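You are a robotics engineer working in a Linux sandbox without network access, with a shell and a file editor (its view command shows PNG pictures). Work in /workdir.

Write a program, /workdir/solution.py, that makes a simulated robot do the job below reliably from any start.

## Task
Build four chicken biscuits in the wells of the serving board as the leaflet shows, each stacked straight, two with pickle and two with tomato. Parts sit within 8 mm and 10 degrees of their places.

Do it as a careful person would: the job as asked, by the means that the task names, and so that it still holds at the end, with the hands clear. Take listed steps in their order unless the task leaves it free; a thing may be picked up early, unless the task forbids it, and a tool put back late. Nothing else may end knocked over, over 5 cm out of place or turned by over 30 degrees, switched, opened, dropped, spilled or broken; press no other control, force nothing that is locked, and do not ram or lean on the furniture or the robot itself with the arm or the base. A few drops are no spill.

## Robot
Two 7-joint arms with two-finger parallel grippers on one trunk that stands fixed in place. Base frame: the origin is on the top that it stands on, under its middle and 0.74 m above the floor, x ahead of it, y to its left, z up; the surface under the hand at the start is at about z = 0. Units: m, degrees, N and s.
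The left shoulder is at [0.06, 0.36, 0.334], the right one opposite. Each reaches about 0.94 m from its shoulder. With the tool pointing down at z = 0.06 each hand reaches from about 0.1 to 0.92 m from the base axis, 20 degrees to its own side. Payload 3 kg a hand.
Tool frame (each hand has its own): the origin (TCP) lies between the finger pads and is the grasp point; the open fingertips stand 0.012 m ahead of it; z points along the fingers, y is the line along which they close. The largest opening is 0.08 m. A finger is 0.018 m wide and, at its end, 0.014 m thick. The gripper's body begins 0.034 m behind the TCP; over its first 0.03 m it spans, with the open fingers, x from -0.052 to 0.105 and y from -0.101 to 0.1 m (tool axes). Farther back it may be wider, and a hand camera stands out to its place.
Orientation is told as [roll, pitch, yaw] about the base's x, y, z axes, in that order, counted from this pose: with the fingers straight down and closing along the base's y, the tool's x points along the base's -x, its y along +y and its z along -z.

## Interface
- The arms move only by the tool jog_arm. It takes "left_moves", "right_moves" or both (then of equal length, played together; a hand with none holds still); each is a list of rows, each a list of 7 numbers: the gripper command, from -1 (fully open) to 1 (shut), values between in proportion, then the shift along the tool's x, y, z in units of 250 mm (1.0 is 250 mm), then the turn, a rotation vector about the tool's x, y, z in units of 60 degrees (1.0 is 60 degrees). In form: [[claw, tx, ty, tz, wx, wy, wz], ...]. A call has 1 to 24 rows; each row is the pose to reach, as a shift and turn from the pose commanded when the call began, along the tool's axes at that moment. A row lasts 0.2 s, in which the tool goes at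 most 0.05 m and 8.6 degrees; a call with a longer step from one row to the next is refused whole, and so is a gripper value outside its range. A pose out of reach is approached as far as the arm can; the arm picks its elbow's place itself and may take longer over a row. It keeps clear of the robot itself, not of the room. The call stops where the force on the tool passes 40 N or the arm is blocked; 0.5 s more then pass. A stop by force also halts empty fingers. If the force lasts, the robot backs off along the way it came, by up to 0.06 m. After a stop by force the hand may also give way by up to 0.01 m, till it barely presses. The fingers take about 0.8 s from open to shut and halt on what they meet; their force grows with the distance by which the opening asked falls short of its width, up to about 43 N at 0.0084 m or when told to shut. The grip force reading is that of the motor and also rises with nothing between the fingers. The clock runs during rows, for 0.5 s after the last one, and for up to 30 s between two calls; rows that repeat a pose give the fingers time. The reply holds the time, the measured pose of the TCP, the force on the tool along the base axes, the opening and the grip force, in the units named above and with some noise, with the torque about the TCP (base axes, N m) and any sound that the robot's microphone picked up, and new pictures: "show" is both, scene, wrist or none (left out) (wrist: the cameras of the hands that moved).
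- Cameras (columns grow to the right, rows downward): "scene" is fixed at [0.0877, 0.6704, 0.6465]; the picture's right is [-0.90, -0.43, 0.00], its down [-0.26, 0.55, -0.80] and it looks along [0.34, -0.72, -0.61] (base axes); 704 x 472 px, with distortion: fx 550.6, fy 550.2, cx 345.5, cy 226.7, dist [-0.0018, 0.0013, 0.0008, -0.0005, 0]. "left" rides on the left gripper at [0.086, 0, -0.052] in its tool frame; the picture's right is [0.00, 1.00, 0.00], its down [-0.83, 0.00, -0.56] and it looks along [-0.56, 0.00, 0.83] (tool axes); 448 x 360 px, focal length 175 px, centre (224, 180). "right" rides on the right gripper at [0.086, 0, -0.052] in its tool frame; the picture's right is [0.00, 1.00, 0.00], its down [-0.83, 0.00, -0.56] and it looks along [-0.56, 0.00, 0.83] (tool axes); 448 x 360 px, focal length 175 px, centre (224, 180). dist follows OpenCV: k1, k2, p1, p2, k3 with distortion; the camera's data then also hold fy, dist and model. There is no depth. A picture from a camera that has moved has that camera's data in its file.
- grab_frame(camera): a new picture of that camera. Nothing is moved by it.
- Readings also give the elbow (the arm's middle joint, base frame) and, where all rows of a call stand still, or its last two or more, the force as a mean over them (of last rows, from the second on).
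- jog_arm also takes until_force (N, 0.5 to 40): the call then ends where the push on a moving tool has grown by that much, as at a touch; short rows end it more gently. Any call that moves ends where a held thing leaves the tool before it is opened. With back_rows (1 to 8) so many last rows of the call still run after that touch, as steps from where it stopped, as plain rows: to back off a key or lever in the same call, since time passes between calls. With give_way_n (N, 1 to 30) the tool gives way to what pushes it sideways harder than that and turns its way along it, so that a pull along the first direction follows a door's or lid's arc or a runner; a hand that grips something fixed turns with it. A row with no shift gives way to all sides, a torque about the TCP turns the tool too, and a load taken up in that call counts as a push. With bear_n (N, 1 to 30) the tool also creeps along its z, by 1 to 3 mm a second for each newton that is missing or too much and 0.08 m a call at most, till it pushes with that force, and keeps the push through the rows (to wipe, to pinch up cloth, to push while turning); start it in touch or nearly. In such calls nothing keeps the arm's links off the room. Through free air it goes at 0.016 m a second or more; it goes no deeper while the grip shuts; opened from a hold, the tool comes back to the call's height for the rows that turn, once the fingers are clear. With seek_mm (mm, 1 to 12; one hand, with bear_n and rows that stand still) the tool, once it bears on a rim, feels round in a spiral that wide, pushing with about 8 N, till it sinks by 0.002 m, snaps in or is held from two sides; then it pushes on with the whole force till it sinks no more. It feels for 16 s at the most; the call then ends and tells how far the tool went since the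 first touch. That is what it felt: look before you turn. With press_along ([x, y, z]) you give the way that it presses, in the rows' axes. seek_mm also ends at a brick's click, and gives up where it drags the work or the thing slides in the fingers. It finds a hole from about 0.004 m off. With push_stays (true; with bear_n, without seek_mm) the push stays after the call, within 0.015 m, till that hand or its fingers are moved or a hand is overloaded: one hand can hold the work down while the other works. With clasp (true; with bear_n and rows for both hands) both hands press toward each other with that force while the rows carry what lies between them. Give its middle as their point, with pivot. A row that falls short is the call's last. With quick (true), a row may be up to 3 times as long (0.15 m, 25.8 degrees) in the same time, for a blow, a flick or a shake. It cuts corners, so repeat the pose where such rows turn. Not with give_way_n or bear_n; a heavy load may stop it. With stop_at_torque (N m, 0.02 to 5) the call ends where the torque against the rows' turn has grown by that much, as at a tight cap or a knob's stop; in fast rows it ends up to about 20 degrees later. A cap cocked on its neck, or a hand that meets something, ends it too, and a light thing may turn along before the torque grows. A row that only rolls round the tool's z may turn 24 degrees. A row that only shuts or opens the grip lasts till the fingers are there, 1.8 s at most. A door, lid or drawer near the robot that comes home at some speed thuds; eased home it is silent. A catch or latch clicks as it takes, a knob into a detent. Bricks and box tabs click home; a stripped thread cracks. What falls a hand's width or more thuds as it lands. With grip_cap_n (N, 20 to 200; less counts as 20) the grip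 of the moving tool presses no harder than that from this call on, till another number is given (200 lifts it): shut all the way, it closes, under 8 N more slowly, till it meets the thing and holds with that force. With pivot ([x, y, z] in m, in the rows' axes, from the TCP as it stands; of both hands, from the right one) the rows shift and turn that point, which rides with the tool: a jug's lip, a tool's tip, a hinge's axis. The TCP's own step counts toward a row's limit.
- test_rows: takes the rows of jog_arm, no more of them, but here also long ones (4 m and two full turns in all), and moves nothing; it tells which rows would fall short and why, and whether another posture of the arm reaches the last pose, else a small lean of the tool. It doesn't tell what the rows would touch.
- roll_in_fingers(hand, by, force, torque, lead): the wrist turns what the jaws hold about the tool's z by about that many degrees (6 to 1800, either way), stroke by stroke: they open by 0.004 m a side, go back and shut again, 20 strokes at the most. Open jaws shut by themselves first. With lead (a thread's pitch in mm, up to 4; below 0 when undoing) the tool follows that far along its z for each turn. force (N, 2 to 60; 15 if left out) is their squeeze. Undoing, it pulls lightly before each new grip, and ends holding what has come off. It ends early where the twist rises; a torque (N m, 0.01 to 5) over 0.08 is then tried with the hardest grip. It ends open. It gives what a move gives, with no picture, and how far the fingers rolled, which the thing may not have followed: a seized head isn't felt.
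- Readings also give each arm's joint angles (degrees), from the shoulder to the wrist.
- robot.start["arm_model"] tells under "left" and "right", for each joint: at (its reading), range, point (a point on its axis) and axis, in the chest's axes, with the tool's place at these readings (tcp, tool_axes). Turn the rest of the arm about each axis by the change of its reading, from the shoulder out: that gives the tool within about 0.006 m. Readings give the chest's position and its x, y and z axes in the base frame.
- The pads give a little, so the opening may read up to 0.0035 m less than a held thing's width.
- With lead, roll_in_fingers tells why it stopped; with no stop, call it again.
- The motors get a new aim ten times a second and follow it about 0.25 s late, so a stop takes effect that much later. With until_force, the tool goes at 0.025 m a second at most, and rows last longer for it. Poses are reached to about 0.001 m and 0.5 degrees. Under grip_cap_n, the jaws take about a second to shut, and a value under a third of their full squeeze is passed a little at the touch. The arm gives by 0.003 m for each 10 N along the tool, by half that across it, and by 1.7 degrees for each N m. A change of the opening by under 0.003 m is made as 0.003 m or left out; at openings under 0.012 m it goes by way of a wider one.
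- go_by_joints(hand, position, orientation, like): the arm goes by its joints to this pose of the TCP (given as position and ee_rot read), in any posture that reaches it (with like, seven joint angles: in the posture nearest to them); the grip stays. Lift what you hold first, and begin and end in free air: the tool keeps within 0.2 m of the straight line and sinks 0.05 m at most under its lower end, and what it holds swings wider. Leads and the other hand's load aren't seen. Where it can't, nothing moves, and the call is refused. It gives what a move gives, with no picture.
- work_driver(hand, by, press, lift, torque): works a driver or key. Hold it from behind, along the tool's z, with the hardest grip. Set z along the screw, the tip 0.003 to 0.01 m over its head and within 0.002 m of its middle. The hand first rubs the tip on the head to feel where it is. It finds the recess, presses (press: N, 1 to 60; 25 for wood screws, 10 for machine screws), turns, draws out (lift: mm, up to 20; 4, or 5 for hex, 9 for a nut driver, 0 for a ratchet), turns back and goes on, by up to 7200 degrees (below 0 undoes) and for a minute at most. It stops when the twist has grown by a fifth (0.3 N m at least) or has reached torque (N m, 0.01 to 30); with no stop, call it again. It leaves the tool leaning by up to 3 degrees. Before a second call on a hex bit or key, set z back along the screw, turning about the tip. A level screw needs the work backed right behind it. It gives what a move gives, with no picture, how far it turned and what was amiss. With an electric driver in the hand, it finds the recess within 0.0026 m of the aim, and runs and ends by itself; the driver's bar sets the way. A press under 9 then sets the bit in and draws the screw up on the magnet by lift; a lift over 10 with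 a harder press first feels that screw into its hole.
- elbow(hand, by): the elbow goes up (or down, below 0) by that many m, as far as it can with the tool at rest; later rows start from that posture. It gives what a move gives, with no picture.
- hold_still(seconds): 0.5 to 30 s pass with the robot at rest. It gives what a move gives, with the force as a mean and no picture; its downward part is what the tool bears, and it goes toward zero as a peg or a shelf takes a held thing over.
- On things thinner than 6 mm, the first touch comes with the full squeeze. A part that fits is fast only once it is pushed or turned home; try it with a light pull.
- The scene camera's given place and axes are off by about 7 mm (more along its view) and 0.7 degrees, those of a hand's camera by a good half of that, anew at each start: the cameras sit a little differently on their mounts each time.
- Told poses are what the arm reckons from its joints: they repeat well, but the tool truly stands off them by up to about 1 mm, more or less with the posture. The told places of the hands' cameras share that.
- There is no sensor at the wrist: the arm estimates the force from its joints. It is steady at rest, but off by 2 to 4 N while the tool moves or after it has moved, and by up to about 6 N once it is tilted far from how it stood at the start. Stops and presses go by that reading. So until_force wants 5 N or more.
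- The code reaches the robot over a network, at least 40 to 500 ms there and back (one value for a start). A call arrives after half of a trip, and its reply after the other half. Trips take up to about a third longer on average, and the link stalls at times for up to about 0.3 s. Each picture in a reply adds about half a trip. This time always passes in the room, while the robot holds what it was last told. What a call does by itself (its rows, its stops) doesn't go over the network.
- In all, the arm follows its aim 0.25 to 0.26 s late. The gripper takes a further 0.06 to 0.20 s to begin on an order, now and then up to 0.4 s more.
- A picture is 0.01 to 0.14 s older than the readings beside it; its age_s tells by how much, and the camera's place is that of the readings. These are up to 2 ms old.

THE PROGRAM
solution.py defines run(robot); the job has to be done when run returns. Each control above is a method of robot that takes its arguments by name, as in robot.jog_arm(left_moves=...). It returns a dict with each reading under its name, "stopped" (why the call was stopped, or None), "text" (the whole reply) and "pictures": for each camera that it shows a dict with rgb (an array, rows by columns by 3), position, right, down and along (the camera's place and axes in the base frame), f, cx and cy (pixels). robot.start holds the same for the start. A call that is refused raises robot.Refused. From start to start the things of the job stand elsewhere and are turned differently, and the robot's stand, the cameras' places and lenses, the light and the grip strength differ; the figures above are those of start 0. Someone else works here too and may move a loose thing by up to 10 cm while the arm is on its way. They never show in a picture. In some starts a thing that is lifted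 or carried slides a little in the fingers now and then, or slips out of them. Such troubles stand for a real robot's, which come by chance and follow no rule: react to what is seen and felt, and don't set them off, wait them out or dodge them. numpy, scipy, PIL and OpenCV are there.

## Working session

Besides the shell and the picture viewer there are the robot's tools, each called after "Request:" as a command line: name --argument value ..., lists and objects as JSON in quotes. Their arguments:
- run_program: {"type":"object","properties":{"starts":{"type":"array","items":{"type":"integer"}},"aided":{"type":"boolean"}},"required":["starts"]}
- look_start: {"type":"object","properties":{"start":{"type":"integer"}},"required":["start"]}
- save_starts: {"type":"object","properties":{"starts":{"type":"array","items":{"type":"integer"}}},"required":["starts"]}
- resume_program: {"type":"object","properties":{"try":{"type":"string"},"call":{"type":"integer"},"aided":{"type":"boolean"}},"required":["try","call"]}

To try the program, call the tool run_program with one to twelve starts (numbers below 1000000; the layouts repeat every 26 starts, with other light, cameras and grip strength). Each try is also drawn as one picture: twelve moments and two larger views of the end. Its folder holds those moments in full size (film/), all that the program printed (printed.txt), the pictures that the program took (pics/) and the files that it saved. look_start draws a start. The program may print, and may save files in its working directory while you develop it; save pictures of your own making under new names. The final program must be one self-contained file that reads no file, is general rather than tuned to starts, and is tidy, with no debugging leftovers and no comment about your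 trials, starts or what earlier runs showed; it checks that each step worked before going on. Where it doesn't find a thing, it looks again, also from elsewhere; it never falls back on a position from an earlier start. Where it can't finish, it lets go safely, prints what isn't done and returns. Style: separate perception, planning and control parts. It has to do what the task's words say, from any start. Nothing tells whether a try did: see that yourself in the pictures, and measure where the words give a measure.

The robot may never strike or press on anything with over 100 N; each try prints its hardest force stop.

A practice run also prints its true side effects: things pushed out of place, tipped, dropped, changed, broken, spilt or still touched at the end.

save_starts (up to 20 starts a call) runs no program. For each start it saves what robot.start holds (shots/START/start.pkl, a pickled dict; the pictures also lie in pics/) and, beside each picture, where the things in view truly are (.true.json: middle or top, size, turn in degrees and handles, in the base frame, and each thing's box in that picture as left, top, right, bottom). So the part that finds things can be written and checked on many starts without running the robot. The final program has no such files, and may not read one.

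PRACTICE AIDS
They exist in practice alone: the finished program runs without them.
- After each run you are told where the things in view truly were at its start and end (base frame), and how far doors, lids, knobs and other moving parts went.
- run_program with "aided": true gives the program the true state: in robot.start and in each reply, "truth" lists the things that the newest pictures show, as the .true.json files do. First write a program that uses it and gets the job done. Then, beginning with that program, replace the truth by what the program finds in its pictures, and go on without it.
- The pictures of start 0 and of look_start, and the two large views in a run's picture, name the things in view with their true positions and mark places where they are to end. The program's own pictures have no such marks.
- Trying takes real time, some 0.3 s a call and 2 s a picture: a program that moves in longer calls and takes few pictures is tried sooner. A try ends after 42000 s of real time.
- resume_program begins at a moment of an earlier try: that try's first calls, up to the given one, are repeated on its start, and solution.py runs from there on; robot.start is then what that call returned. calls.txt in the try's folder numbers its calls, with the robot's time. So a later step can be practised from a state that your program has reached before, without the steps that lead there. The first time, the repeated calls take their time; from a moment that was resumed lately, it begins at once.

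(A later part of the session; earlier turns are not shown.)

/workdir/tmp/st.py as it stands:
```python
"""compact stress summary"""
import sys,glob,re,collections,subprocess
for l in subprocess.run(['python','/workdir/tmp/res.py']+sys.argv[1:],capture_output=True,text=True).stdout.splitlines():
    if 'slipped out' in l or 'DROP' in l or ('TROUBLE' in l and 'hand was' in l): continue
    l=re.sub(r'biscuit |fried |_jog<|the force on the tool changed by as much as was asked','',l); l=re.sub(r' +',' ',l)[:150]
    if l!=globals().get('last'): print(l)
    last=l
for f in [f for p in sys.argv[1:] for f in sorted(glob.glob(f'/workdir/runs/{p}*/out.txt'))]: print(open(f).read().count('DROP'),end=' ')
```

Request:
run_program --starts '[71,72,74,75,76,77]' --aided true

```text
start 71: the program ran to its end; ended at 549 s after 456 calls; force stops 0; side effects: none; picture: runs/040_start71/film.png
truly, at the start (base frame, m): serving board middle [0.27, 0.014, 0.009], turned -87.0 degrees; biscuit base middle [0.212, 0.272, 0.012], turned -103.0 degrees; fried chicken round middle [0.213, -0.199, 0.013], turned -57.0 degrees; pickle slice middle [0.217, -0.298, 0.008], turned -26.0 degrees; biscuit crown middle [0.234, 0.369, 0.015], turned -10.0 degrees; biscuit base middle [0.28, 0.256, 0.012], turned -36.0 degrees; fried chicken round middle [0.282, -0.196, 0.013], turned 10.0 degrees; tomato slice middle [0.287, -0.296, 0.008], turned 41.0 degrees; biscuit crown middle [0.302, 0.354, 0.015], turned 57.0 degrees; biscuit base middle [0.348, 0.241, 0.012], turned 31.0 degrees; fried chicken round middle [0.352, -0.193, 0.013], turned 77.0 degrees; tomato slice middle [0.357, -0.293, 0.008], turned 108.0 degrees; biscuit crown middle [0.37, 0.338,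 0.015], turned 124.0 degrees; biscuit base middle [0.416, 0.225, 0.012], turned 98.0 degrees; fried chicken round middle [0.422, -0.19, 0.013], turned 144.0 degrees; pickle slice middle [0.426, -0.29, 0.008], turned 175.0 degrees
truly, at the end (base frame, m): serving board middle [0.27, 0.014, 0.009], turned -87.0 degrees; biscuit base middle [0.182, 0.06, 0.022], turned 57.0 degrees; fried chicken round middle [0.254, -0.198, 0.013], turned -165.0 degrees; pickle slice middle [0.217, -0.298, 0.008], turned -26.0 degrees; biscuit crown middle [0.234, 0.369, 0.015], turned -10.0 degrees; biscuit base middle [0.282, 0.066, 0.022], turned -161.0 degrees; fried chicken round middle [0.287, -0.034, 0.039], turned 145.0 degrees; tomato slice middle [0.287, -0.296, 0.008], turned 41.0 degrees; biscuit crown middle [0.302, 0.354, 0.015], turned 57.0 degrees; biscuit base middle [0.188, -0.039, 0.022], turned -44.0 degrees; fried chicken round middle [0.184, 0.06, 0.039], turned 162.0 degrees; tomato slice middle [0.357, -0.293, 0.008], turned 108.0 degrees; biscuit crown middle [0.37, 0.338, 0.015], turned 124.0 degrees; biscuit base middle [0.288, -0.034, 0.022], turned 78.0 degrees; fried chicken round middle [0.282, 0.065, 0.039], turned 115.0 degrees; pickle slice middle [0.426, -0.29, 0.008], turned 175.0 degrees

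start 72: the program ran to its end; ended at 560 s after 432 calls; force stops 0; side effects: none; picture: runs/040_start72/film.png
truly, at the start (base frame, m): serving board middle [0.34, 0.01, 0.009], turned -90.0 degrees; biscuit base middle [0.2, 0.225, 0.012], turned -97.0 degrees; fried chicken round middle [0.23, -0.173, 0.013], turned -58.0 degrees; pickle slice middle [0.232, -0.273, 0.008], turned -27.0 degrees; biscuit crown middle [0.212, 0.324, 0.015], turned -4.0 degrees; biscuit base middle [0.269, 0.216, 0.012], turned -30.0 degrees; fried chicken round middle [0.3, -0.172, 0.013], turned 9.0 degrees; tomato slice middle [0.302, -0.272, 0.008], turned 40.0 degrees; biscuit crown middle [0.281, 0.315, 0.015], turned 63.0 degrees; biscuit base middle [0.339, 0.208, 0.012], turned 37.0 degrees; fried chicken round middle [0.37, -0.171, 0.013], turned 76.0 degrees; tomato slice middle [0.372, -0.271, 0.008], turned 107.0 degrees; biscuit crown middle [0.351, 0.307, 0.015], turned 130.0 degrees; biscuit base middle [0.408, 0.199, 0.012], turned 104.0 degrees; fried chicken round middle [0.44, -0.169, 0.013], turned 143.0 degrees; pickle slice middle [0.442, -0.269, 0.008], turned 174.0 degrees
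truly, at the end (base frame, m): serving board middle [0.34, 0.01, 0.009], turned -90.0 degrees; biscuit base middle [0.254, 0.059, 0.022], turned 118.0 degrees; fried chicken round middle [0.255, -0.04, 0.038], turned 94.0 degrees; biscuit crown middle [0.253, 0.06, 0.066], turned -147.0 degrees; biscuit base middle [0.355, 0.06, 0.022], turned -165.0 degrees; fried chicken round middle [0.353, -0.04, 0.038], turned 54.0 degrees; biscuit crown middle [0.354, 0.06, 0.066], turned -66.0 degrees; biscuit base middle [0.254, -0.04, 0.022], turned 8.0 degrees; fried chicken round middle [0.254, 0.06, 0.038], turned 116.0 degrees; tomato slice middle [0.352, 0.06, 0.051], turned 107.0 degrees; biscuit crown middle [0.253, -0.04, 0.066], turned 0.0 degrees; biscuit base middle [0.355, -0.04, 0.022], turned 84.0 degrees; fried chicken round middle [0.354, 0.06, 0.038], turned 173.0 degrees; biscuit crown middle [0.353, -0.041, 0.066], turned -124.0 degrees; corn cob middle [0.417, -0.414, 0.038], turned 110.0 degrees; corn cob middle [0.335, -0.414, 0.038], turned 30.0 degrees

start 74: the program ran to its end; ended at 946 s after 608 calls; force stops 0; side effects: none; picture: runs/040_start74/film.png
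truly, at the start (base frame, m): serving board middle [0.366, -0.033, 0.009], turned -92.0 degrees; biscuit base middle [0.188, 0.153, 0.012], turned -81.0 degrees; fried chicken round middle [0.192, -0.243, 0.013], turned -53.0 degrees; pickle slice middle [0.204, -0.342, 0.008], turned -22.0 degrees; biscuit crown middle [0.172, 0.251, 0.015], turned 12.0 degrees; biscuit base middle [0.257, 0.163, 0.012], turned -14.0 degrees; fried chicken round middle [0.262, -0.235, 0.013], turned 14.0 degrees; tomato slice middle [0.273, -0.334, 0.008], turned 45.0 degrees; biscuit crown middle [0.242, 0.262, 0.015], turned 79.0 degrees; biscuit base middle [0.326, 0.174, 0.012], turned 53.0 degrees; fried chicken round middle [0.332, -0.227, 0.013], turned 81.0 degrees; tomato slice middle [0.343, -0.327, 0.008], turned 112.0 degrees; biscuit crown middle [0.311, 0.272, 0.015], turned 146.0 degrees; biscuit base middle [0.395, 0.184, 0.012], turned 120.0 degrees; fried chicken round middle [0.401, -0.22, 0.013], turned 148.0 degrees; pickle slice middle [0.412, -0.319, 0.008], turned 179.0 degrees
truly, at the end (base frame, m): serving board middle [0.366, -0.033, 0.009], turned -92.0 degrees; biscuit base middle [0.283, 0.019, 0.022], turned -123.0 degrees; fried chicken round middle [0.28, -0.081, 0.038], turned 86.0 degrees; pickle slice middle [0.379, -0.084, 0.051], turned 105.0 degrees; biscuit crown middle [0.281, 0.019, 0.066], turned -145.0 degrees; biscuit base middle [0.383, 0.015, 0.022], turned -149.0 degrees; fried chicken round middle [0.38, -0.084, 0.038], turned 133.0 degrees; biscuit crown middle [0.383, 0.016, 0.066], turned -73.0 degrees; biscuit base middle [0.279, -0.08, 0.022], turned 83.0 degrees; fried chicken round middle [0.283, 0.019, 0.038], turned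 -146.0 degrees; biscuit crown middle [0.278, -0.081, 0.066], turned -5.0 degrees; biscuit base middle [0.378, -0.084, 0.022], turned 140.0 degrees; fried chicken round middle [0.382, 0.015, 0.038], turned 169.0 degrees; biscuit crown middle [0.378, -0.084, 0.066], turned 172.0 degrees; corn cob middle [0.417, -0.464, 0.038], turned 110.0 degrees; corn cob middle [0.335, -0.464, 0.038], turned 30.0 degrees

start 75: the program ran to its end; ended at 1220 s after 911 calls; force stops 0; side effects: none; picture: runs/040_start75/film.png
truly, at the start (base frame, m): serving board middle [0.34, -0.04, 0.009], turned -90.0 degrees; biscuit base middle [0.236, 0.158, 0.012], turned -68.0 degrees; fried chicken round middle [0.216, -0.219, 0.013], turned -63.0 degrees; pickle slice middle [0.21, -0.319, 0.008], turned -32.0 degrees; biscuit crown middle [0.198, 0.251, 0.015], turned 25.0 degrees; biscuit base middle [0.301, 0.184, 0.012], turned -1.0 degrees; fried chicken round middle [0.286, -0.223, 0.013], turned 4.0 degrees; tomato slice middle [0.28, -0.323, 0.008], turned 35.0 degrees; biscuit crown middle [0.263, 0.277, 0.015], turned 92.0 degrees; biscuit base middle [0.366, 0.21, 0.012], turned 66.0 degrees; fried chicken round middle [0.356, -0.228, 0.013], turned 71.0 degrees; tomato slice middle [0.35, -0.328, 0.008], turned 102.0 degrees; biscuit crown middle [0.328, 0.303, 0.015], turned 159.0 degrees; biscuit base middle [0.43, 0.236, 0.012], turned 133.0 degrees; fried chicken round middle [0.426, -0.232, 0.013], turned 138.0 degrees; pickle slice middle [0.419, -0.332, 0.008], turned 169.0 degrees
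truly, at the end (base frame, m): serving board middle [0.341, -0.038, 0.009], turned -89.0 degrees; biscuit base middle [0.255, 0.009, 0.022], turned -49.0 degrees; fried chicken round middle [0.256, -0.091, 0.038], turned 96.0 degrees; pickle slice middle [0.355, -0.089, 0.051], turned 133.0 degrees; biscuit crown middle [0.253, 0.009, 0.066], turned -146.0 degrees; biscuit base middle [0.356, 0.01, 0.022], turned -164.0 degrees; fried chicken round middle [0.354, -0.089, 0.038], turned 153.0 degrees; biscuit crown middle [0.355, 0.01, 0.066], turned -66.0 degrees; biscuit base middle [0.256, -0.09, 0.022], turned 87.0 degrees; fried chicken round middle [0.255, 0.01, 0.038], turned 112.0 degrees; tomato slice middle [0.353, 0.011, 0.051], turned -61.0 degrees; biscuit crown middle [0.255, -0.091, 0.066], turned 158.0 degrees; biscuit base middle [0.355, -0.089, 0.022], turned 144.0 degrees; fried chicken round middle [0.353, 0.011, 0.038], turned 168.0 degrees; biscuit crown middle [0.357, -0.089, 0.066], turned -108.0 degrees; corn cob middle [0.417, -0.464, 0.038], turned 110.0 degrees

start 76: the program ran to its end; ended at 630 s after 484 calls; force stops 0; side effects: none; picture: runs/040_start76/film.png
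truly, at the start (base frame, m): serving board middle [0.362, 0.041, 0.009], turned -88.0 degrees; biscuit base middle [0.184, 0.288, 0.012], turned -97.0 degrees; fried chicken round middle [0.147, -0.139, 0.013], turned -62.0 degrees; biscuit crown middle [0.196, 0.387, 0.015], turned -4.0 degrees; biscuit base middle [0.253, 0.279, 0.012], turned -30.0 degrees; fried chicken round middle [0.217, -0.142, 0.013], turned 5.0 degrees; tomato slice middle [0.212, -0.242, 0.008], turned 36.0 degrees; biscuit crown middle [0.266, 0.378, 0.015], turned 63.0 degrees; biscuit base middle [0.323, 0.27, 0.012], turned 37.0 degrees; fried chicken round middle [0.287, -0.146, 0.013], turned 72.0 degrees; tomato slice middle [0.282, -0.245, 0.008], turned 103.0 degrees; biscuit crown middle [0.335, 0.37, 0.015], turned 130.0 degrees; biscuit base middle [0.392, 0.262, 0.012], turned 104.0 degrees; fried chicken round middle [0.357, -0.149, 0.013], turned 139.0 degrees; pickle slice middle [0.352, -0.249, 0.008], turned 170.0 degrees; biscuit crown middle [0.405, 0.361, 0.015], turned -163.0 degrees
truly, at the end (base frame, m): serving board middle [0.362, 0.041, 0.009], turned -88.0 degrees; biscuit base middle [0.275, 0.086, 0.022], turned 128.0 degrees; fried chicken round middle [0.28, -0.013, 0.038], turned 120.0 degrees; pickle slice middle [0.378, -0.009, 0.051], turned 113.0 degrees; biscuit crown middle [0.275, 0.086, 0.066], turned 171.0 degrees; biscuit base middle [0.375, 0.091, 0.022], turned -167.0 degrees; fried chicken round middle [0.38, -0.009, 0.038], turned 131.0 degrees; tomato slice middle [0.278, -0.013, 0.051], turned 158.0 degrees; biscuit crown middle [0.374, 0.091, 0.066], turned -72.0 degrees; biscuit base middle [0.279, -0.013, 0.022], turned -94.0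 degrees; fried chicken round middle [0.274, 0.087, 0.038], turned 33.0 degrees; tomato slice middle [0.376, 0.092, 0.051], turned -145.0 degrees; biscuit crown middle [0.278, -0.014, 0.066], turned -82.0 degrees; biscuit base middle [0.379, -0.009, 0.022], turned 84.0 degrees; fried chicken round middle [0.374, 0.091, 0.038], turned 110.0 degrees; biscuit crown middle [0.379, -0.009, 0.066], turned 176.0 degrees

start 77: the program ran to its end; ended at 849 s after 639 calls; force stops 0; side effects: none; picture: runs/040_start77/film.png
truly, at the start (base frame, m): serving board middle [0.316, 0.06, 0.009], turned -85.0 degrees; biscuit base middle [0.234, 0.279, 0.012], turned -80.0 degrees; fried chicken round middle [0.186, -0.149, 0.013], turned -60.0 degrees; pickle slice middle [0.185, -0.249, 0.008], turned -29.0 degrees; biscuit crown middle [0.216, 0.378, 0.015], turned 13.0 degrees; biscuit base middle [0.303, 0.292, 0.012], turned -13.0 degrees; fried chicken round middle [0.256, -0.15, 0.013], turned 7.0 degrees; tomato slice middle [0.255, -0.25, 0.008], turned 38.0 degrees; biscuit crown middle [0.285, 0.39, 0.015], turned 80.0 degrees; biscuit base middle [0.372, 0.304, 0.012], turned 54.0 degrees; fried chicken round middle [0.326, -0.151, 0.013], turned 74.0 degrees; tomato slice middle [0.325, -0.251, 0.008], turned 105.0 degrees; biscuit crown middle [0.354, 0.403, 0.015], turned 147.0 degrees; biscuit base middle [0.441, 0.317, 0.012], turned 121.0 degrees; fried chicken round middle [0.396, -0.152, 0.013], turned 141.0 degrees; pickle slice middle [0.395, -0.252, 0.008], turned 172.0 degrees
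truly, at the end (base frame, m): serving board middle [0.358, 0.108, 0.009], turned -84.0 degrees; biscuit base middle [0.269, 0.149, 0.022], turned 40.0 degrees; fried chicken round middle [0.277, 0.05, 0.038], turned 92.0 degrees; biscuit crown middle [0.269, 0.149, 0.066], turned -143.0 degrees; biscuit base middle [0.369, 0.159, 0.022], turned -167.0 degrees; fried chicken round middle [0.379, 0.061, 0.038], turned 140.0 degrees; biscuit crown middle [0.369, 0.159, 0.066], turned -68.0 degrees; biscuit base middle [0.279, 0.05, 0.022], turned 84.0 degrees; fried chicken round middle [0.268, 0.149, 0.038], turned 34.0 degrees; tomato slice middle [0.368, 0.159, 0.051], turned -127.0 degrees; biscuit crown middle [0.278, 0.049, 0.066], turned -10.0 degrees; biscuit base middle [0.378, 0.06, 0.022], turned 162.0 degrees; fried chicken round middle [0.367, 0.159, 0.038], turned 111.0 degrees; biscuit crown middle [0.379, 0.059, 0.066], turned -126.0 degrees; corn cob middle [0.417, -0.364, 0.038], turned 110.0 degrees; corn cob middle [0.417, -0.432, 0.038], turned 150.0 degrees
```

```bash
cd /workdir && python tmp/st.py 040; echo; grep -n "DROP\|TROUBLE\|loose\|END\|stacks\|ODD" runs/040_start71/out.txt | cut -c1-260; tail -45 runs/040_start71/out.txt | cut -c1-200
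```

```text
040_start71 t 398 placed 7 max 1.6 tilt 0 placings 7 board err 0.7 slid []
 ODD base [0.249, 0.095, 0.032] tilt 18
 grasp base [0.2504, 0.0943, 0.0243] SLANT 13@150 dz 17 r 0.327 off 2 yaw -20 lean 0/0 fold 0 cost 0.26
 ODD chicken round [0.256, -0.132, 0.016] tilt 159
 grasp chicken round [0.255, -0.1347, 0.008] SLANT 24@90 dz 15 r 0.298 off 7 yaw 269 lean 0/0 fold 1 cost 0.85
 !! call 302 move<unwind<~unwind<set_folded t 408.7 None [('right hand ', "row 7 (row 7: the arm would meet the robot's body; short by 0.004 m and 2.0
 !! call 303 move<unwind<~unwind<set_folded t 410.6 None [('right hand ', "row 2 (row 2: the arm would meet the robot's body; short by 0.008 m and 5.0
 !! call 304 move<unwind<~unwind<set_folded t 411.4 None [('right hand ', "row 1 (row 1: the arm would meet the robot's body; short by 0.009 m and 4.0
 TROUBLE 304 the right hand did not reach its goal.
 !! call 307 move<unwind<~unwind<withdraw t 414.7 None [('right hand ', "row 1 (row 1: the arm would meet the robot's body; short by 0.006 m and 2.0 d
 !! call 308 move<unwind<~unwind<withdraw t 415.5 None [('right hand ', 'row 1 (row 1: joint 4 at its end (1 is at the shoulder); short by 0.024 m and
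 !! call 309 move<unwind<~unwind<withdraw t 416.4 None [('right hand ', 'row 1 (row 1: joint 4 at its end (1 is at the shoulder); short by 0.024 m and
 TROUBLE 309 the right hand did not reach its goal.
 !! call 312 move<unwind<~unwind<withdraw t 419.4 None [('right hand ', "row 1 (row 1: the arm would meet the robot's body; short by 0.004 m and 0.0 d
 !! call 313 move<unwind<~unwind<withdraw t 420.2 None [('right hand ', 'row 1 (row 1: joint 4 at its end (1 is at the shoulder); short by 0.024 m and
 !! call 314 move<unwind<~unwind<withdraw t 421.0 None [('right hand ', 'row 1 (row 1: joint 4 at its end (1 is at the shoulder); short by 0.024 m and
 TROUBLE 314 the right hand did not reach its goal.
 !! call 317 move<unwind<~unwind<withdraw t 424.2 None [('right hand ', 'row 2 (row 2: joint 4 at its end (1 is at the shoulder); short by 0.024 m and
 !! call 318 move<unwind<~unwind<withdraw t 425.0 None [('right hand ', 'row 1 (row 1: joint 4 at its end (1 is at the shoulder); short by 0.023 m and
 !! call 319 move<unwind<~unwind<withdraw t 425.8 None [('right hand ', 'row 1 (row 1: joint 4 at its end (1 is at the shoulder); short by 0.023 m and
 TROUBLE 319 the right hand did not reach its goal.
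 !! call 322 move<unwind<~unwind<withdraw t 429.0 None [('right hand ', 'row 2 (row 2: joint 4 at its end (1 is at the shoulder); short by 0.024 m and
 !! call 323 move<unwind<~unwind<withdraw t 429.8 None [('right hand ', 'row 1 (row 1: joint 4 at its end (1 is at the shoulder); short by 0.024 m and
 !! call 324 move<unwind<~unwind<withdraw t 430.6 None [('right hand ', 'row 1 (row 1: joint 4 at its end (1 is at the shoulder); short by 0.024 m and
 TROUBLE 324 the right hand did not reach its goal.
 !! call 327 move<unwind<~unwind<withdraw t 433.6 None [('right hand ', 'row 2 (row 2: joint 4 at its end (1 is at the shoulder); short by 0.024 m and
 !! call 328 move<unwind<~unwind<withdraw t 434.4 None [('right hand ', 'row 1 (row 1: joint 4 at its end (1 is at the shoulder); short by 0.024 m and
 !! call 329 move<unwind<~unwind<withdraw t 435.2 None [('right hand ', 'row 1 (row 1: joint 4 at its end (1 is at the shoulder); short by 0.024 m and
 TROUBLE 329 the right hand did not reach its goal.
 !! call 332 move<unwind<~unwind<withdraw t 438.2 None [('right hand ', 'row 2 (row 2: joint 4 at its end (1 is at the shoulder); short by 0.023 m and
 !! call 333 move<unwind<~unwind<withdraw t 439.0 None [('right hand ', 'row 1 (row 1: joint 4 at its end (1 is at the shoulder); short by 0.023 m and
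 !! call 334 move<unwind<~unwind<withdraw t 439.8 None [('right hand ', 'row 1 (row 1: joint 4 at its end (1 is at the shoulder); short by 0.023 m and
 TROUBLE 334 the right hand did not reach its goal.
 !! call 337 move<unwind<~unwind<withdraw t 442.8 None [('right hand ', 'row 2 (row 2: joint 4 at its end (1 is at the shoulder); short by 0.023 m and
 !! call 338 move<unwind<~unwind<withdraw t 443.6 None [('right hand ', 'row 1 (row 1: joint 4 at its end (1 is at the shoulder); short by 0.023 m and
 !! call 339 move<unwind<~unwind<withdraw t 444.4 None [('right hand ', 'row 1 (row 1: joint 4 at its end (1 is at the shoulder); short by 0.023 m and
 TROUBLE 339 the right hand did not reach its goal.
 !! call 342 move<unwind<~unwind<withdraw t 447.6 None [('right hand ', 'row 2 (row 2: joint 4 at its end (1 is at the shoulder); short by 0.024 m and
 !! call 343 move<unwind<~unwind<withdraw t 448.4 None [('right hand ', 'row 1 (row 1: joint 4 at its end (1 is at the shoulder); short by 0.024 m and
 !! call 344 move<unwind<~unwind<withdraw t 449.2 None [('right hand ', 'row 1 (row 1: joint 4 at its end (1 is at the shoulder); short by 0.024 m and
 TROUBLE 344 the right hand did not reach its goal.
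 !! call 347 move<unwind<~unwind<withdraw t 452.2 None [('right hand ', 'row 2 (row 2: joint 4 at its end (1 is at the shoulder); short by 0.024 m and
 !! call 348 move<unwind<~unwind<withdraw t 453.0 None [('right hand ', 'row 1 (row 1: joint 4 at its end (1 is at the shoulder); short by 0.023 m and
 !! call 349 move<unwind<~unwind<withdraw t 453.8 None [('right hand ', 'row 1 (row 1: joint 4 at its end (1 is at the shoulder); short by 0.023 m and
 TROUBLE 349 the right hand did not reach its goal.
 !! call 352 move<unwind<~unwind<withdraw t 456.9 None [('right hand ', 'row 2 (row 2: joint 4 at its end (1 is at the shoulder); short by 0.024 m and
 !! call 353 move<unwind<~unwind<withdraw t 457.7 None [('right hand ', 'row 1 (row 1: joint 4 at its end (1 is at the shoulder); short by 0.023 m and
 !! call 354 move<unwind<~unwind<withdraw t 458.5 None [('right hand ', 'row 1 (row 1: joint 4 at its end (1 is at the shoulder); short by 0.023 m and
 TROUBLE 354 the right hand did not reach its goal.
 !! call 357 move<unwind<~unwind<withdraw t 461.5 None [('right hand ', 'row 2 (row 2: joint 4 at its end (1 is at the shoulder); short by 0.024 m and
 !! call 358 move<unwind<~unwind<withdraw t 462.3 None [('right hand ', 'row 1 (row 1: joint 4 at its end (1 is at the shoulder); short by 0.023 m and
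 !! call 359 move<unwind<~unwind<withdraw t 463.1 None [('right hand ', 'row 1 (row 1: joint 4 at its end (1 is at the shoulder); short by 0.023 m and
 TROUBLE 359 the right hand did not reach its goal.
 !! call 362 move<unwind<~unwind<withdraw t 466.1 None [('right hand ', 'row 2 (row 2: joint 4 at its end (1 is at the shoulder); short by 0.023 m and
 !! call 363 move<unwind<~unwind<withdraw t 466.9 None [('right hand ', 'row 1 (row 1: joint 4 at its end (1 is at the shoulder); short by 0.024 m and
 !! call 364 move<unwind<~unwind<withdraw t 467.7 None [('right hand ', 'row 1 (row 1: joint 4 at its end (1 is at the shoulder); short by 0.024 m and
 TROUBLE 364 the right hand did not reach its goal.
 !! call 367 move<unwind<~unwind<withdraw t 470.7 None [('right hand ', 'row 2 (row 2: joint 4 at its end (1 is at the shoulder); short by 0.024 m and
 !! call 368 move<unwind<~unwind<withdraw t 471.5 None [('right hand ', 'row 1 (row 1: joint 4 at its end (1 is at the shoulder); short by 0.023 m and
 !! call 369 move<unwind<~unwind<withdraw t 472.3 None [('right hand ', 'row 1 (row 1: joint 4 at its end (1 is at the shoulder); short by 0.023 m and
 TROUBLE 369 the right hand did not reach its goal.
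 !! call 372 move<unwind<~unwind<withdraw t 475.4 None [('right hand ', 'row 2 (row 2: joint 4 at its end (1 is at the shoulder); short by 0.023 m and
 !! call 373 move<unwind<~unwind<withdraw t 476.2 None [('right hand ', 'row 1 (row 1: joint 4 at its end (1 is at the shoulder); short by 0.024 m and
 !! call 374 move<unwind<~unwind<withdraw t 477.0 None [('right hand ', 'row 1 (row 1: joint 4 at its end (1 is at the shoulder); short by 0.024 m and
 TROUBLE 374 the right hand did not reach its goal.
 !! call 377 move<unwind<~unwind<withdraw t 480.0 None [('right hand ', 'row 2 (row 2: joint 4 at its end (1 is at the shoulder); short by 0.023 m and
 !! call 378 move<unwind<~unwind<withdraw t 480.8 None [('right hand ', 'row 1 (row 1: joint 4 at its end (1 is at the shoulder); short by 0.023 m and
 !! call 379 move<unwind<~unwind<withdraw t 481.6 None [('right hand ', 'row 1 (row 1: joint 4 at its end (1 is at the shoulder); short by 0.024 m and
 TROUBLE 379 the right hand did not reach its goal.
 !! call 382 move<unwind<~unwind<withdraw t 484.6 None [('right hand ', 'row 2 (row 2: joint 4 at its end (1 is at the shoulder); short by 0.023 m and
 !! call 383 move<unwind<~unwind<withdraw t 485.4 None [('right hand ', 'row 1 (row 1: joint 4 at its end (1 is at the shoulder); short by 0.023 m and
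 !! call 384 move<unwind<~unwind<withdraw t 486.2 None [('right hand ', 'row 1 (row 1: joint 4 at its end (1 is at the shoulder); short by 0.023 m and
 TROUBLE 384 the right hand did not reach its goal.
 !! call 387 move<unwind<~unwind<withdraw t 489.2 None [('right hand ', 'row 2 (row 2: joint 4 at its end (1 is at the shoulder); short by 0.024 m and
 !! call 388 move<unwind<~unwind<withdraw t 490.1 None [('right hand ', 'row 1 (row 1: joint 4 at its end (1 is at the shoulder); short by 0.023 m and
 !! call 389 move<unwind<~unwind<withdraw t 490.9 None [('right hand ', 'row 1 (row 1: joint 4 at its end (1 is at the shoulder); short by 0.023 m and
 TROUBLE 389 the right hand did not reach its goal.
 !! call 392 move<unwind<~unwind<withdraw t 493.9 None [('right hand ', 'row 2 (row 2: joint 4 at its end (1 is at the shoulder); short by 0.024 m and
 !! call 393 move<unwind<~unwind<withdraw t 494.7 None [('right hand ', 'row 1 (row 1: joint 4 at its end (1 is at the shoulder); short by 0.023 m and
 !! call 394 move<unwind<~unwind<withdraw t 495.5 None [('right hand ', 'row 1 (row 1: joint 4 at its end (1 is at the shoulder); short by 0.023 m and
 TROUBLE 394 the right hand did not reach its goal.
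 !! call 397 move<unwind<~unwind<withdraw t 498.5 None [('right hand ', 'row 2 (row 2: joint 4 at its end (1 is at the shoulder); short by 0.024 m and
 !! call 398 move<unwind<~unwind<withdraw t 499.3 None [('right hand ', 'row 1 (row 1: joint 4 at its end (1 is at the shoulder); short by 0.024 m and
 !! call 399 move<unwind<~unwind<withdraw t 500.1 None [('right hand ', 'row 1 (row 1: joint 4 at its end (1 is at the shoulder); short by 0.024 m and
 TROUBLE 399 the right hand did not reach its goal.
 !! call 402 move<unwind<~unwind<withdraw t 503.1 None [('right hand ', 'row 2 (row 2: joint 4 at its end (1 is at the shoulder); short by 0.024 m and
 !! call 403 move<unwind<~unwind<withdraw t 503.9 None [('right hand ', 'row 1 (row 1: joint 4 at its end (1 is at the shoulder); short by 0.023 m and
 !! call 404 move<unwind<~unwind<withdraw t 504.7 None [('right hand ', 'row 1 (row 1: joint 4 at its end (1 is at the shoulder); short by 0.023 m and
 TROUBLE 404 the right hand did not reach its goal.
 !! call 407 move<unwind<~unwind<withdraw t 507.7 None [('right hand ', 'row 2 (row 2: joint 4 at its end (1 is at the shoulder); short by 0.024 m and
 !! call 408 move<unwind<~unwind<withdraw t 508.5 None [('right hand ', 'row 1 (row 1: joint 4 at its end (1 is at the shoulder); short by 0.024 m and
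 !! call 409 move<unwind<~unwind<withdraw t 509.3 None [('right hand ', 'row 1 (row 1: joint 4 at its end (1 is at the shoulder); short by 0.024 m and
 TROUBLE 409 the right hand did not reach its goal.
 !! call 412 move<unwind<~unwind<withdraw t 512.3 None [('right hand ', 'row 2 (row 2: joint 4 at its end (1 is at the shoulder); short by 0.023 m and
 !! call 413 move<unwind<~unwind<withdraw t 513.1 None [('right hand ', 'row 1 (row 1: joint 4 at its end (1 is at the shoulder); short by 0.023 m and
 !! call 414 move<unwind<~unwind<withdraw t 513.9 None [('right hand ', 'row 1 (row 1: joint 4 at its end (1 is at the shoulder); short by 0.024 m and
 TROUBLE 414 the right hand did not reach its goal.
 !! call 417 move<unwind<~unwind<withdraw t 516.9 None [('right hand ', 'row 2 (row 2: joint 4 at its end (1 is at the shoulder); short by 0.024 m and
 !! call 418 move<unwind<~unwind<withdraw t 517.7 None [('right hand ', 'row 1 (row 1: joint 4 at its end (1 is at the shoulder); short by 0.023 m and
 !! call 419 move<unwind<~unwind<withdraw t 518.5 None [('right hand ', 'row 1 (row 1: joint 4 at its end (1 is at the shoulder); short by 0.023 m and
 TROUBLE 419 the right hand did not reach its goal.
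 !! call 422 move<unwind<~unwind<withdraw t 521.5 None [('right hand ', 'row 2 (row 2: joint 4 at its end (1 is at the shoulder); short by 0.023 m and
 !! call 423 move<unwind<~unwind<withdraw t 522.3 None [('right hand ', 'row 1 (row 1: joint 4 at its end (1 is at the shoulder); short by 0.024 m and
 !! call 424 move<unwind<~unwind<withdraw t 523.1 None [('right hand ', 'row 1 (row 1: joint 4 at its end (1 is at the shoulder); short by 0.024 m and
 TROUBLE 424 the right hand did not reach its goal.
 !! call 427 move<unwind<~unwind<withdraw t 526.1 None [('right hand ', 'row 2 (row 2: joint 4 at its end (1 is at the shoulder); short by 0.024 m and
 !! call 428 move<unwind<~unwind<withdraw t 526.9 None [('right hand ', 'row 1 (row 1: joint 4 at its end (1 is at the shoulder); short by 0.023 m and
 !! call 429 move<unwind<~unwind<withdraw t 527.7 None [('right hand ', 'row 1 (row 1: joint 4 at its end (1 is at the shoulder); short by 0.023 m and
 TROUBLE 429 the right hand did not reach its goal.
 !! call 432 move<unwind<~unwind<withdraw t 530.8 None [('right hand ', 'row 2 (row 2: joint 4 at its end (1 is at the shoulder); short by 0.024 m and
 !! call 433 move<unwind<~unwind<withdraw t 531.6 None [('right hand ', 'row 1 (row 1: joint 4 at its end (1 is at the shoulder); short by 0.023 m and
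 !! call 434 move<unwind<~unwind<withdraw t 532.4 None [('right hand ', 'row 1 (row 1: joint 4 at its end (1 is at the shoulder); short by 0.023 m and
 TROUBLE 434 the right hand did not reach its goal.
 !! call 437 move<unwind<~unwind<withdraw t 535.4 None [('right hand ', 'row 2 (row 2: joint 4 at its end (1 is at the shoulder); short by 0.023 m and
 !! call 438 move<unwind<~unwind<withdraw t 536.2 None [('right hand ', 'row 1 (row 1: joint 4 at its end (1 is at the shoulder); short by 0.023 m and
 !! call 439 move<unwind<~unwind<withdraw t 537.0 None [('right hand ', 'row 1 (row 1: joint 4 at its end (1 is at the shoulder); short by 0.024 m and
 TROUBLE 439 the right hand did not reach its goal.
 !! call 442 move<unwind<~unwind<withdraw t 540.0 None [('right hand ', 'row 2 (row 2: joint 4 at its end (1 is at the shoulder); short by 0.024 m and
 !! call 443 move<unwind<~unwind<withdraw t 540.8 None [('right hand ', 'row 1 (row 1: joint 4 at its end (1 is at the shoulder); short by 0.023 m and
 !! call 444 move<unwind<~unwind<withdraw t 541.6 None [('right hand ', 'row 1 (row 1: joint 4 at its end (1 is at the shoulder); short by 0.023 m and
 TROUBLE 444 the right hand did not reach its goal.
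< truncated lines 122-127 >
...451 move<unwind<~unwind<set_folded t 548.0 None [('right hand ', 'row 1 (row 1: joint 4 at its end (1 is at the shoulder); short by 0.024 m a
 !! call 452 move<unwind<~unwind<set_folded t 548.8 None [('right hand ', 'row 1 (row 1: joint 4 at its end (1 is at the shoulder); short by 0.024 m a
 TROUBLE 452 the right hand did not reach its goal.
 END Not done: stack 1 (with tomato slice) lacks its tomato slice; stack 1 (with tomato slice) lacks its crown; stack 2 (with pickle slice) lacks its 
040_start72 t 557 placed 15 max 3.0 tilt 0 placings 16 board err 0.4 slid ['417:crown x-3 z0 t0']
040_start74 t 942 placed 15 max 2.0 tilt 0 placings 17 board err 1.2 slid ['200:round x-1 z5 t0', '597:crown x-4 z0 t0']
040_start75 t 1216 placed 15 max 3.1 tilt 180 placings 16 board err 0.7 slid ['630:slice x2 z1 t180', '678:slice x-4 z0 t0']
 ODD base [0.317, 0.252, 0.022] tilt 26
 grasp base [0.3197, 0.2496, 0.0158] SLANT 24@150 dz 16 r 0.282 off 3 yaw -30 lean 0/0 fold 0 cost 0.33
 ODD chicken round [0.428, -0.091, 0.017] tilt 23
 grasp chicken round [0.4235, -0.0912, 0.0107] SLANT 24@0 dz 21 r 0.452 off 3 yaw 0 lean 0/0 fold 0 cost 1.20
 ODD tomato slice [0.436, -0.098, 0.004] tilt 180
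 !! call 398 move<lower<pick<bring t 543.2 3 : [] [0.4368, -0.0977, 0.0273] [-2.4, 0.3, 1.4] 0.0
 ODD tomato slice [0.436, -0.098, 0.004] tilt 180
 !! call 423 move<lower<pick<bring t 577.2 2 : [] [0.437, -0.0973, 0.0273] [-2.4, 1.3, -0.1] 0.5
 ODD tomato slice [0.436, -0.098, 0.004] tilt 180
 !! call 448 move<lower<pick<bring t 610.0 2 : [] [0.4377, -0.0973, 0.0272] [0.6, -1.1, -0.2] 0.1
 ODD tomato slice [0.436, -0.098, 0.004] tilt 180
 !! call 473 move<lower<pick<bring t 642.9 3 : [] [0.4378, -0.0979, 0.0275] [-2.3, 0.9, 1.5] 0.1
 ODD tomato slice [0.436, -0.098, 0.004] tilt 180
 !! call 498 move<lower<pick<bring t 675.9 3 : [] [0.4378, -0.0966, 0.027] [-1.7, 0.7, 1.4] 0.7
 ODD tomato slice [0.436, -0.098, 0.004] tilt 180
 !! call 523 move<lower<pick<bring t 707.7 3 : [] [0.4378, -0.0963, 0.0274] [-2.2, 0.9, 1.3] 0.0
 ODD tomato slice [0.436, -0.098, 0.004] tilt 180
 !! call 548 move<lower<pick<bring t 740.0 3 : [] [0.4373, -0.0982, 0.0272] [0.1, 0.5, 1.6] 0.1
 ODD tomato slice [0.436, -0.098, 0.004] tilt 180
 !! call 573 move<lower<pick<bring t 773.1 3 : [] [0.4378, -0.0979, 0.0272] [-0.4, -0.4, 0.0] 0.0
 ODD tomato slice [0.436, -0.098, 0.004] tilt 180
 !! call 598 move<lower<pick<bring t 806.5 3 : [] [0.4371, -0.0971, 0.0268] [-2.3, -1.7, 0.5] 0.0
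 ODD tomato slice [0.436, -0.098, 0.004] tilt 180
 ODD tomato slice [0.353, 0.011, 0.051] tilt 180
 grasp crown [0.395, 0.2228, 0.0233] SLANT 36@180 dz 16 r 0.362 off 6 yaw 0 lean 0/0 fold 0 cost 0.00
 TROUBLE 727 a crown is not where it should be.
 ODD tomato slice [0.353, 0.011, 0.051] tilt 180
 grasp crown [0.3949, 0.2228, 0.0234] SLANT 36@180 dz 16 r 0.362 off 10 yaw -10 lean 0/0 fold 0 cost 0.77
 TROUBLE 753 a crown is not where it should be.
 ODD tomato slice [0.353, 0.011, 0.051] tilt 180
 grasp crown [0.3949, 0.2227, 0.0234] SLANT 36@180 dz 16 r 0.362 off 10 yaw 10 lean 0/0 fold 0 cost 0.77
 TROUBLE 779 a crown is not where it should be.
 ODD tomato slice [0.353, 0.011, 0.051] tilt 180
 grasp crown [0.3869, 0.2238, 0.0155] SLANT 24@0 dz 17 r 0.354 off 4 yaw -20 lean 0/0 fold 0 cost 0.71
040_start76 t 628 placed 15 max 2.2 tilt 0 placings 16 board err 2.0 slid []
 TROUBLE 106 a base is not where it should be.
040_start77 t 846 placed 15 max 1.8 tilt 0 placings 17 board err 1.4 slid ['531:slice x-4 z-0 t0', '628:crown x-5 z-1 t0']
 !! call 42 move<lower<set_down<place t 67.9 4 : [] [0.3351, 0.0113, 0.0331] [0.3, -0.1, 0.9] 4.3
 UNCONFIRMED 3
 stacks [(0, []), (1, 1.0), (0, []), (0, [])] UNSEEN 1
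 stacks [(1, 0.1), (1, 1.0), (0, []), (1, 0.6)] UNSEEN 1
 ODD base [0.341, 0.217, 0.02] tilt 30
 grasp base [0.3411, 0.2127, 0.0149] SLANT 36@90 dz 15 r 0.317 off 5 yaw 80 lean 0/0 fold 0 cost 1.15
 TROUBLE 192 a base sits askew in the fingers.
 ODD pickle slice [0.36, -0.107, 0.013] tilt 15
 grasp pickle slice [0.3605, -0.1062, 0.0089] SLANT 13@-90 dz 14 r 0.393 off 1 yaw -40 lean 0/0 fold 0 cost 1.19
2 0 2 4 0 5 
7:  loose [('en round', [0.282, -0.195, 0.004]), ('le slice', [0.217, -0.298, 0.004]), ('en round', [0.422, -0.189, 0.004]), ('en round', [0.352, -0.192, 0.004]), ('le slice', [0.427, -0.289, 0.004]), ('to slice', [0.357, -0.292, 0.004]), ('en round', [0.213, 
14:  loose [('uit base', [0.211, 0.272, 0.004]), ('uit base', [0.279, 0.257, 0.004]), ('uit base', [0.348, 0.241, 0.004]), ('it crown', [0.37, 0.339, 0.004]), ('it crown', [0.438, 0.323, 0.004]), ('it crown', [0.234, 0.369, 0.004]), ('uit base', [0.416, 0.225,
49:  DROP call 112 biscuit base row 6 of 10 ['hover_over', 'place']
52:TROUBLE 113 a biscuit base slipped out of the fingers.
62:  loose [('it crown', [0.302, 0.354, 0.004]), ('it crown', [0.234, 0.37, 0.004]), ('it crown', [0.438, 0.323, 0.004]), ('it crown', [0.37, 0.338, 0.004]), ('uit base', [0.25, 0.094, 0.024])]
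63:  stacks [(1, 0.8), (1, 1.2), (0, []), (1, 1.1)] 
64:  ODD biscuit base [0.249, 0.095, 0.032] tilt 18
79:  stacks [(1, 1.1), (1, 1.1), (1, 1.1), (1, 1.1)] 
115:  DROP call 256 chicken round row 5 of 10 ['hover_over', 'place']
118:TROUBLE 257 a chicken round slipped out of the fingers.
128:  loose [('to slice', [0.287, -0.295, 0.004]), ('to slice', [0.357, -0.292, 0.004]), ('le slice', [0.217, -0.298, 0.004]), ('le slice', [0.426, -0.29, 0.004]), ('en round', [0.255, -0.135, 0.008])]
129:  stacks [(2, 0.8), (2, 0.7), (2, 1.5), (1, 0.8)] 
130:  ODD fried chicken round [0.256, -0.132, 0.016] tilt 159
133:  stacks [(2, 0.8), (2, 0.9), (2, 1.6), (1, 0.8)] 
142:TROUBLE 304 the right hand did not reach its goal.
146:TROUBLE 309 the right hand did not reach its goal.
150:TROUBLE 314 the right hand did not reach its goal.
154:TROUBLE 319 the right hand did not reach its goal.
158:TROUBLE 324 the right hand did not reach its goal.
162:TROUBLE 329 the right hand did not reach its goal.
166:TROUBLE 334 the right hand did not reach its goal.
170:TROUBLE 339 the right hand did not reach its goal.
174:TROUBLE 344 the right hand did not reach its goal.
178:TROUBLE 349 the right hand did not reach its goal.
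182:TROUBLE 354 the right hand did not reach its goal.
186:TROUBLE 359 the right hand did not reach its goal.
190:TROUBLE 364 the right hand did not reach its goal.
194:TROUBLE 369 the right hand did not reach its goal.
198:TROUBLE 374 the right hand did not reach its goal.
202:TROUBLE 379 the right hand did not reach its goal.
206:TROUBLE 384 the right hand did not reach its goal.
210:TROUBLE 389 the right hand did not reach its goal.
214:TROUBLE 394 the right hand did not reach its goal.
218:TROUBLE 399 the right hand did not reach its goal.
222:TROUBLE 404 the right hand did not reach its goal.
226:TROUBLE 409 the right hand did not reach its goal.
230:TROUBLE 414 the right hand did not reach its goal.
234:TROUBLE 419 the right hand did not reach its goal.
238:TROUBLE 424 the right hand did not reach its goal.
242:TROUBLE 429 the right hand did not reach its goal.
246:TROUBLE 434 the right hand did not reach its goal.
250:TROUBLE 439 the right hand did not reach its goal.
254:TROUBLE 444 the right hand did not reach its goal.
258:TROUBLE 449 the right hand did not reach its goal.
262:TROUBLE 452 the right hand did not reach its goal.
263:END Not done: stack 1 (with tomato slice) lacks its tomato slice; stack 1 (with tomato slice) lacks its biscuit crown; stack 2 (with pickle slice) lacks its pickle slice; stack 2 (with pickle slice) lacks its biscuit crown; stack 3 (with pickle slice) lack
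  !! call 402 jog_arm _jog<move<unwind<~unwind<withdraw t 503.1 None [('right hand out of reach, approached as far as the arm can', 'row 2 (row 2: joint 4 at its end (1 is at the shoulder); short by 0
  !! call 403 jog_arm _jog<move<unwind<~unwind<withdraw t 503.9 None [('right hand out of reach, approached as far as the arm can', 'row 1 (row 1: joint 4 at its end (1 is at the shoulder); short by 0
  !! call 404 jog_arm _jog<move<unwind<~unwind<withdraw t 504.7 None [('right hand out of reach, approached as far as the arm can', 'row 1 (row 1: joint 4 at its end (1 is at the shoulder); short by 0
TROUBLE 404 the right hand did not reach its goal.
  !! call 407 jog_arm _jog<move<unwind<~unwind<withdraw t 507.7 None [('right hand out of reach, approached as far as the arm can', 'row 2 (row 2: joint 4 at its end (1 is at the shoulder); short by 0
  !! call 408 jog_arm _jog<move<unwind<~unwind<withdraw t 508.5 None [('right hand out of reach, approached as far as the arm can', 'row 1 (row 1: joint 4 at its end (1 is at the shoulder); short by 0
  !! call 409 jog_arm _jog<move<unwind<~unwind<withdraw t 509.3 None [('right hand out of reach, approached as far as the arm can', 'row 1 (row 1: joint 4 at its end (1 is at the shoulder); short by 0
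TROUBLE 409 the right hand did not reach its goal.
  !! call 412 jog_arm _jog<move<unwind<~unwind<withdraw t 512.3 None [('right hand out of reach, approached as far as the arm can', 'row 2 (row 2: joint 4 at its end (1 is at the shoulder); short by 0
  !! call 413 jog_arm _jog<move<unwind<~unwind<withdraw t 513.1 None [('right hand out of reach, approached as far as the arm can', 'row 1 (row 1: joint 4 at its end (1 is at the shoulder); short by 0
  !! call 414 jog_arm _jog<move<unwind<~unwind<withdraw t 513.9 None [('right hand out of reach, approached as far as the arm can', 'row 1 (row 1: joint 4 at its end (1 is at the shoulder); short by 0
TROUBLE 414 the right hand did not reach its goal.
  !! call 417 jog_arm _jog<move<unwind<~unwind<withdraw t 516.9 None [('right hand out of reach, approached as far as the arm can', 'row 2 (row 2: joint 4 at its end (1 is at the shoulder); short by 0
  !! call 418 jog_arm _jog<move<unwind<~unwind<withdraw t 517.7 None [('right hand out of reach, approached as far as the arm can', 'row 1 (row 1: joint 4 at its end (1 is at the shoulder); short by 0
  !! call 419 jog_arm _jog<move<unwind<~unwind<withdraw t 518.5 None [('right hand out of reach, approached as far as the arm can', 'row 1 (row 1: joint 4 at its end (1 is at the shoulder); short by 0
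TROUBLE 419 the right hand did not reach its goal.
  !! call 422 jog_arm _jog<move<unwind<~unwind<withdraw t 521.5 None [('right hand out of reach, approached as far as the arm can', 'row 2 (row 2: joint 4 at its end (1 is at the shoulder); short by 0
  !! call 423 jog_arm _jog<move<unwind<~unwind<withdraw t 522.3 None [('right hand out of reach, approached as far as the arm can', 'row 1 (row 1: joint 4 at its end (1 is at the shoulder); short by 0
  !! call 424 jog_arm _jog<move<unwind<~unwind<withdraw t 523.1 None [('right hand out of reach, approached as far as the arm can', 'row 1 (row 1: joint 4 at its end (1 is at the shoulder); short by 0
TROUBLE 424 the right hand did not reach its goal.
  !! call 427 jog_arm _jog<move<unwind<~unwind<withdraw t 526.1 None [('right hand out of reach, approached as far as the arm can', 'row 2 (row 2: joint 4 at its end (1 is at the shoulder); short by 0
  !! call 428 jog_arm _jog<move<unwind<~unwind<withdraw t 526.9 None [('right hand out of reach, approached as far as the arm can', 'row 1 (row 1: joint 4 at its end (1 is at the shoulder); short by 0
  !! call 429 jog_arm _jog<move<unwind<~unwind<withdraw t 527.7 None [('right hand out of reach, approached as far as the arm can', 'row 1 (row 1: joint 4 at its end (1 is at the shoulder); short by 0
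TROUBLE 429 the right hand did not reach its goal.
  !! call 432 jog_arm _jog<move<unwind<~unwind<withdraw t 530.8 None [('right hand out of reach, approached as far as the arm can', 'row 2 (row 2: joint 4 at its end (1 is at the shoulder); short by 0
  !! call 433 jog_arm _jog<move<unwind<~unwind<withdraw t 531.6 None [('right hand out of reach, approached as far as the arm can', 'row 1 (row 1: joint 4 at its end (1 is at the shoulder); short by 0
  !! call 434 jog_arm _jog<move<unwind<~unwind<withdraw t 532.4 None [('right hand out of reach, approached as far as the arm can', 'row 1 (row 1: joint 4 at its end (1 is at the shoulder); short by 0
TROUBLE 434 the right hand did not reach its goal.
  !! call 437 jog_arm _jog<move<unwind<~unwind<withdraw t 535.4 None [('right hand out of reach, approached as far as the arm can', 'row 2 (row 2: joint 4 at its end (1 is at the shoulder); short by 0
  !! call 438 jog_arm _jog<move<unwind<~unwind<withdraw t 536.2 None [('right hand out of reach, approached as far as the arm can', 'row 1 (row 1: joint 4 at its end (1 is at the shoulder); short by 0
  !! call 439 jog_arm _jog<move<unwind<~unwind<withdraw t 537.0 None [('right hand out of reach, approached as far as the arm can', 'row 1 (row 1: joint 4 at its end (1 is at the shoulder); short by 0
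TROUBLE 439 the right hand did not reach its goal.
  !! call 442 jog_arm _jog<move<unwind<~unwind<withdraw t 540.0 None [('right hand out of reach, approached as far as the arm can', 'row 2 (row 2: joint 4 at its end (1 is at the shoulder); short by 0
  !! call 443 jog_arm _jog<move<unwind<~unwind<withdraw t 540.8 None [('right hand out of reach, approached as far as the arm can', 'row 1 (row 1: joint 4 at its end (1 is at the shoulder); short by 0
  !! call 444 jog_arm _jog<move<unwind<~unwind<withdraw t 541.6 None [('right hand out of reach, approached as far as the arm can', 'row 1 (row 1: joint 4 at its end (1 is at the shoulder); short by 0
TROUBLE 444 the right hand did not reach its goal.
  !! call 447 jog_arm _jog<move<unwind<~unwind<withdraw t 544.6 None [('right hand out of reach, approached as far as the arm can', 'row 2 (row 2: joint 4 at its end (1 is at the shoulder); short by 0
  !! call 448 jog_arm _jog<move<unwind<~unwind<withdraw t 545.4 None [('right hand out of reach, approached as far as the arm can', 'row 1 (row 1: joint 4 at its end (1 is at the shoulder); short by 0
  !! call 449 jog_arm _jog<move<unwind<~unwind<withdraw t 546.2 None [('right hand out of reach, approached as far as the arm can', 'row 1 (row 1: joint 4 at its end (1 is at the shoulder); short by 0
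TROUBLE 449 the right hand did not reach its goal.
  !! call 450 jog_arm _jog<move<unwind<~unwind<set_folded t 547.2 None [('right hand out of reach, approached as far as the arm can', 'row 2 (row 2: joint 4 at its end (1 is at the shoulder); short by
  !! call 451 jog_arm _jog<move<unwind<~unwind<set_folded t 548.0 None [('right hand out of reach, approached as far as the arm can', 'row 1 (row 1: joint 4 at its end (1 is at the shoulder); short by
  !! call 452 jog_arm _jog<move<unwind<~unwind<set_folded t 548.8 None [('right hand out of reach, approached as far as the arm can', 'row 1 (row 1: joint 4 at its end (1 is at the shoulder); short by
TROUBLE 452 the right hand did not reach its goal.
END Not done: stack 1 (with tomato slice) lacks its tomato slice; stack 1 (with tomato slice) lacks its biscuit crown; stack 2 (with pickle slice) lacks its pickle slice; stack 2 (with pickle slice) l
```

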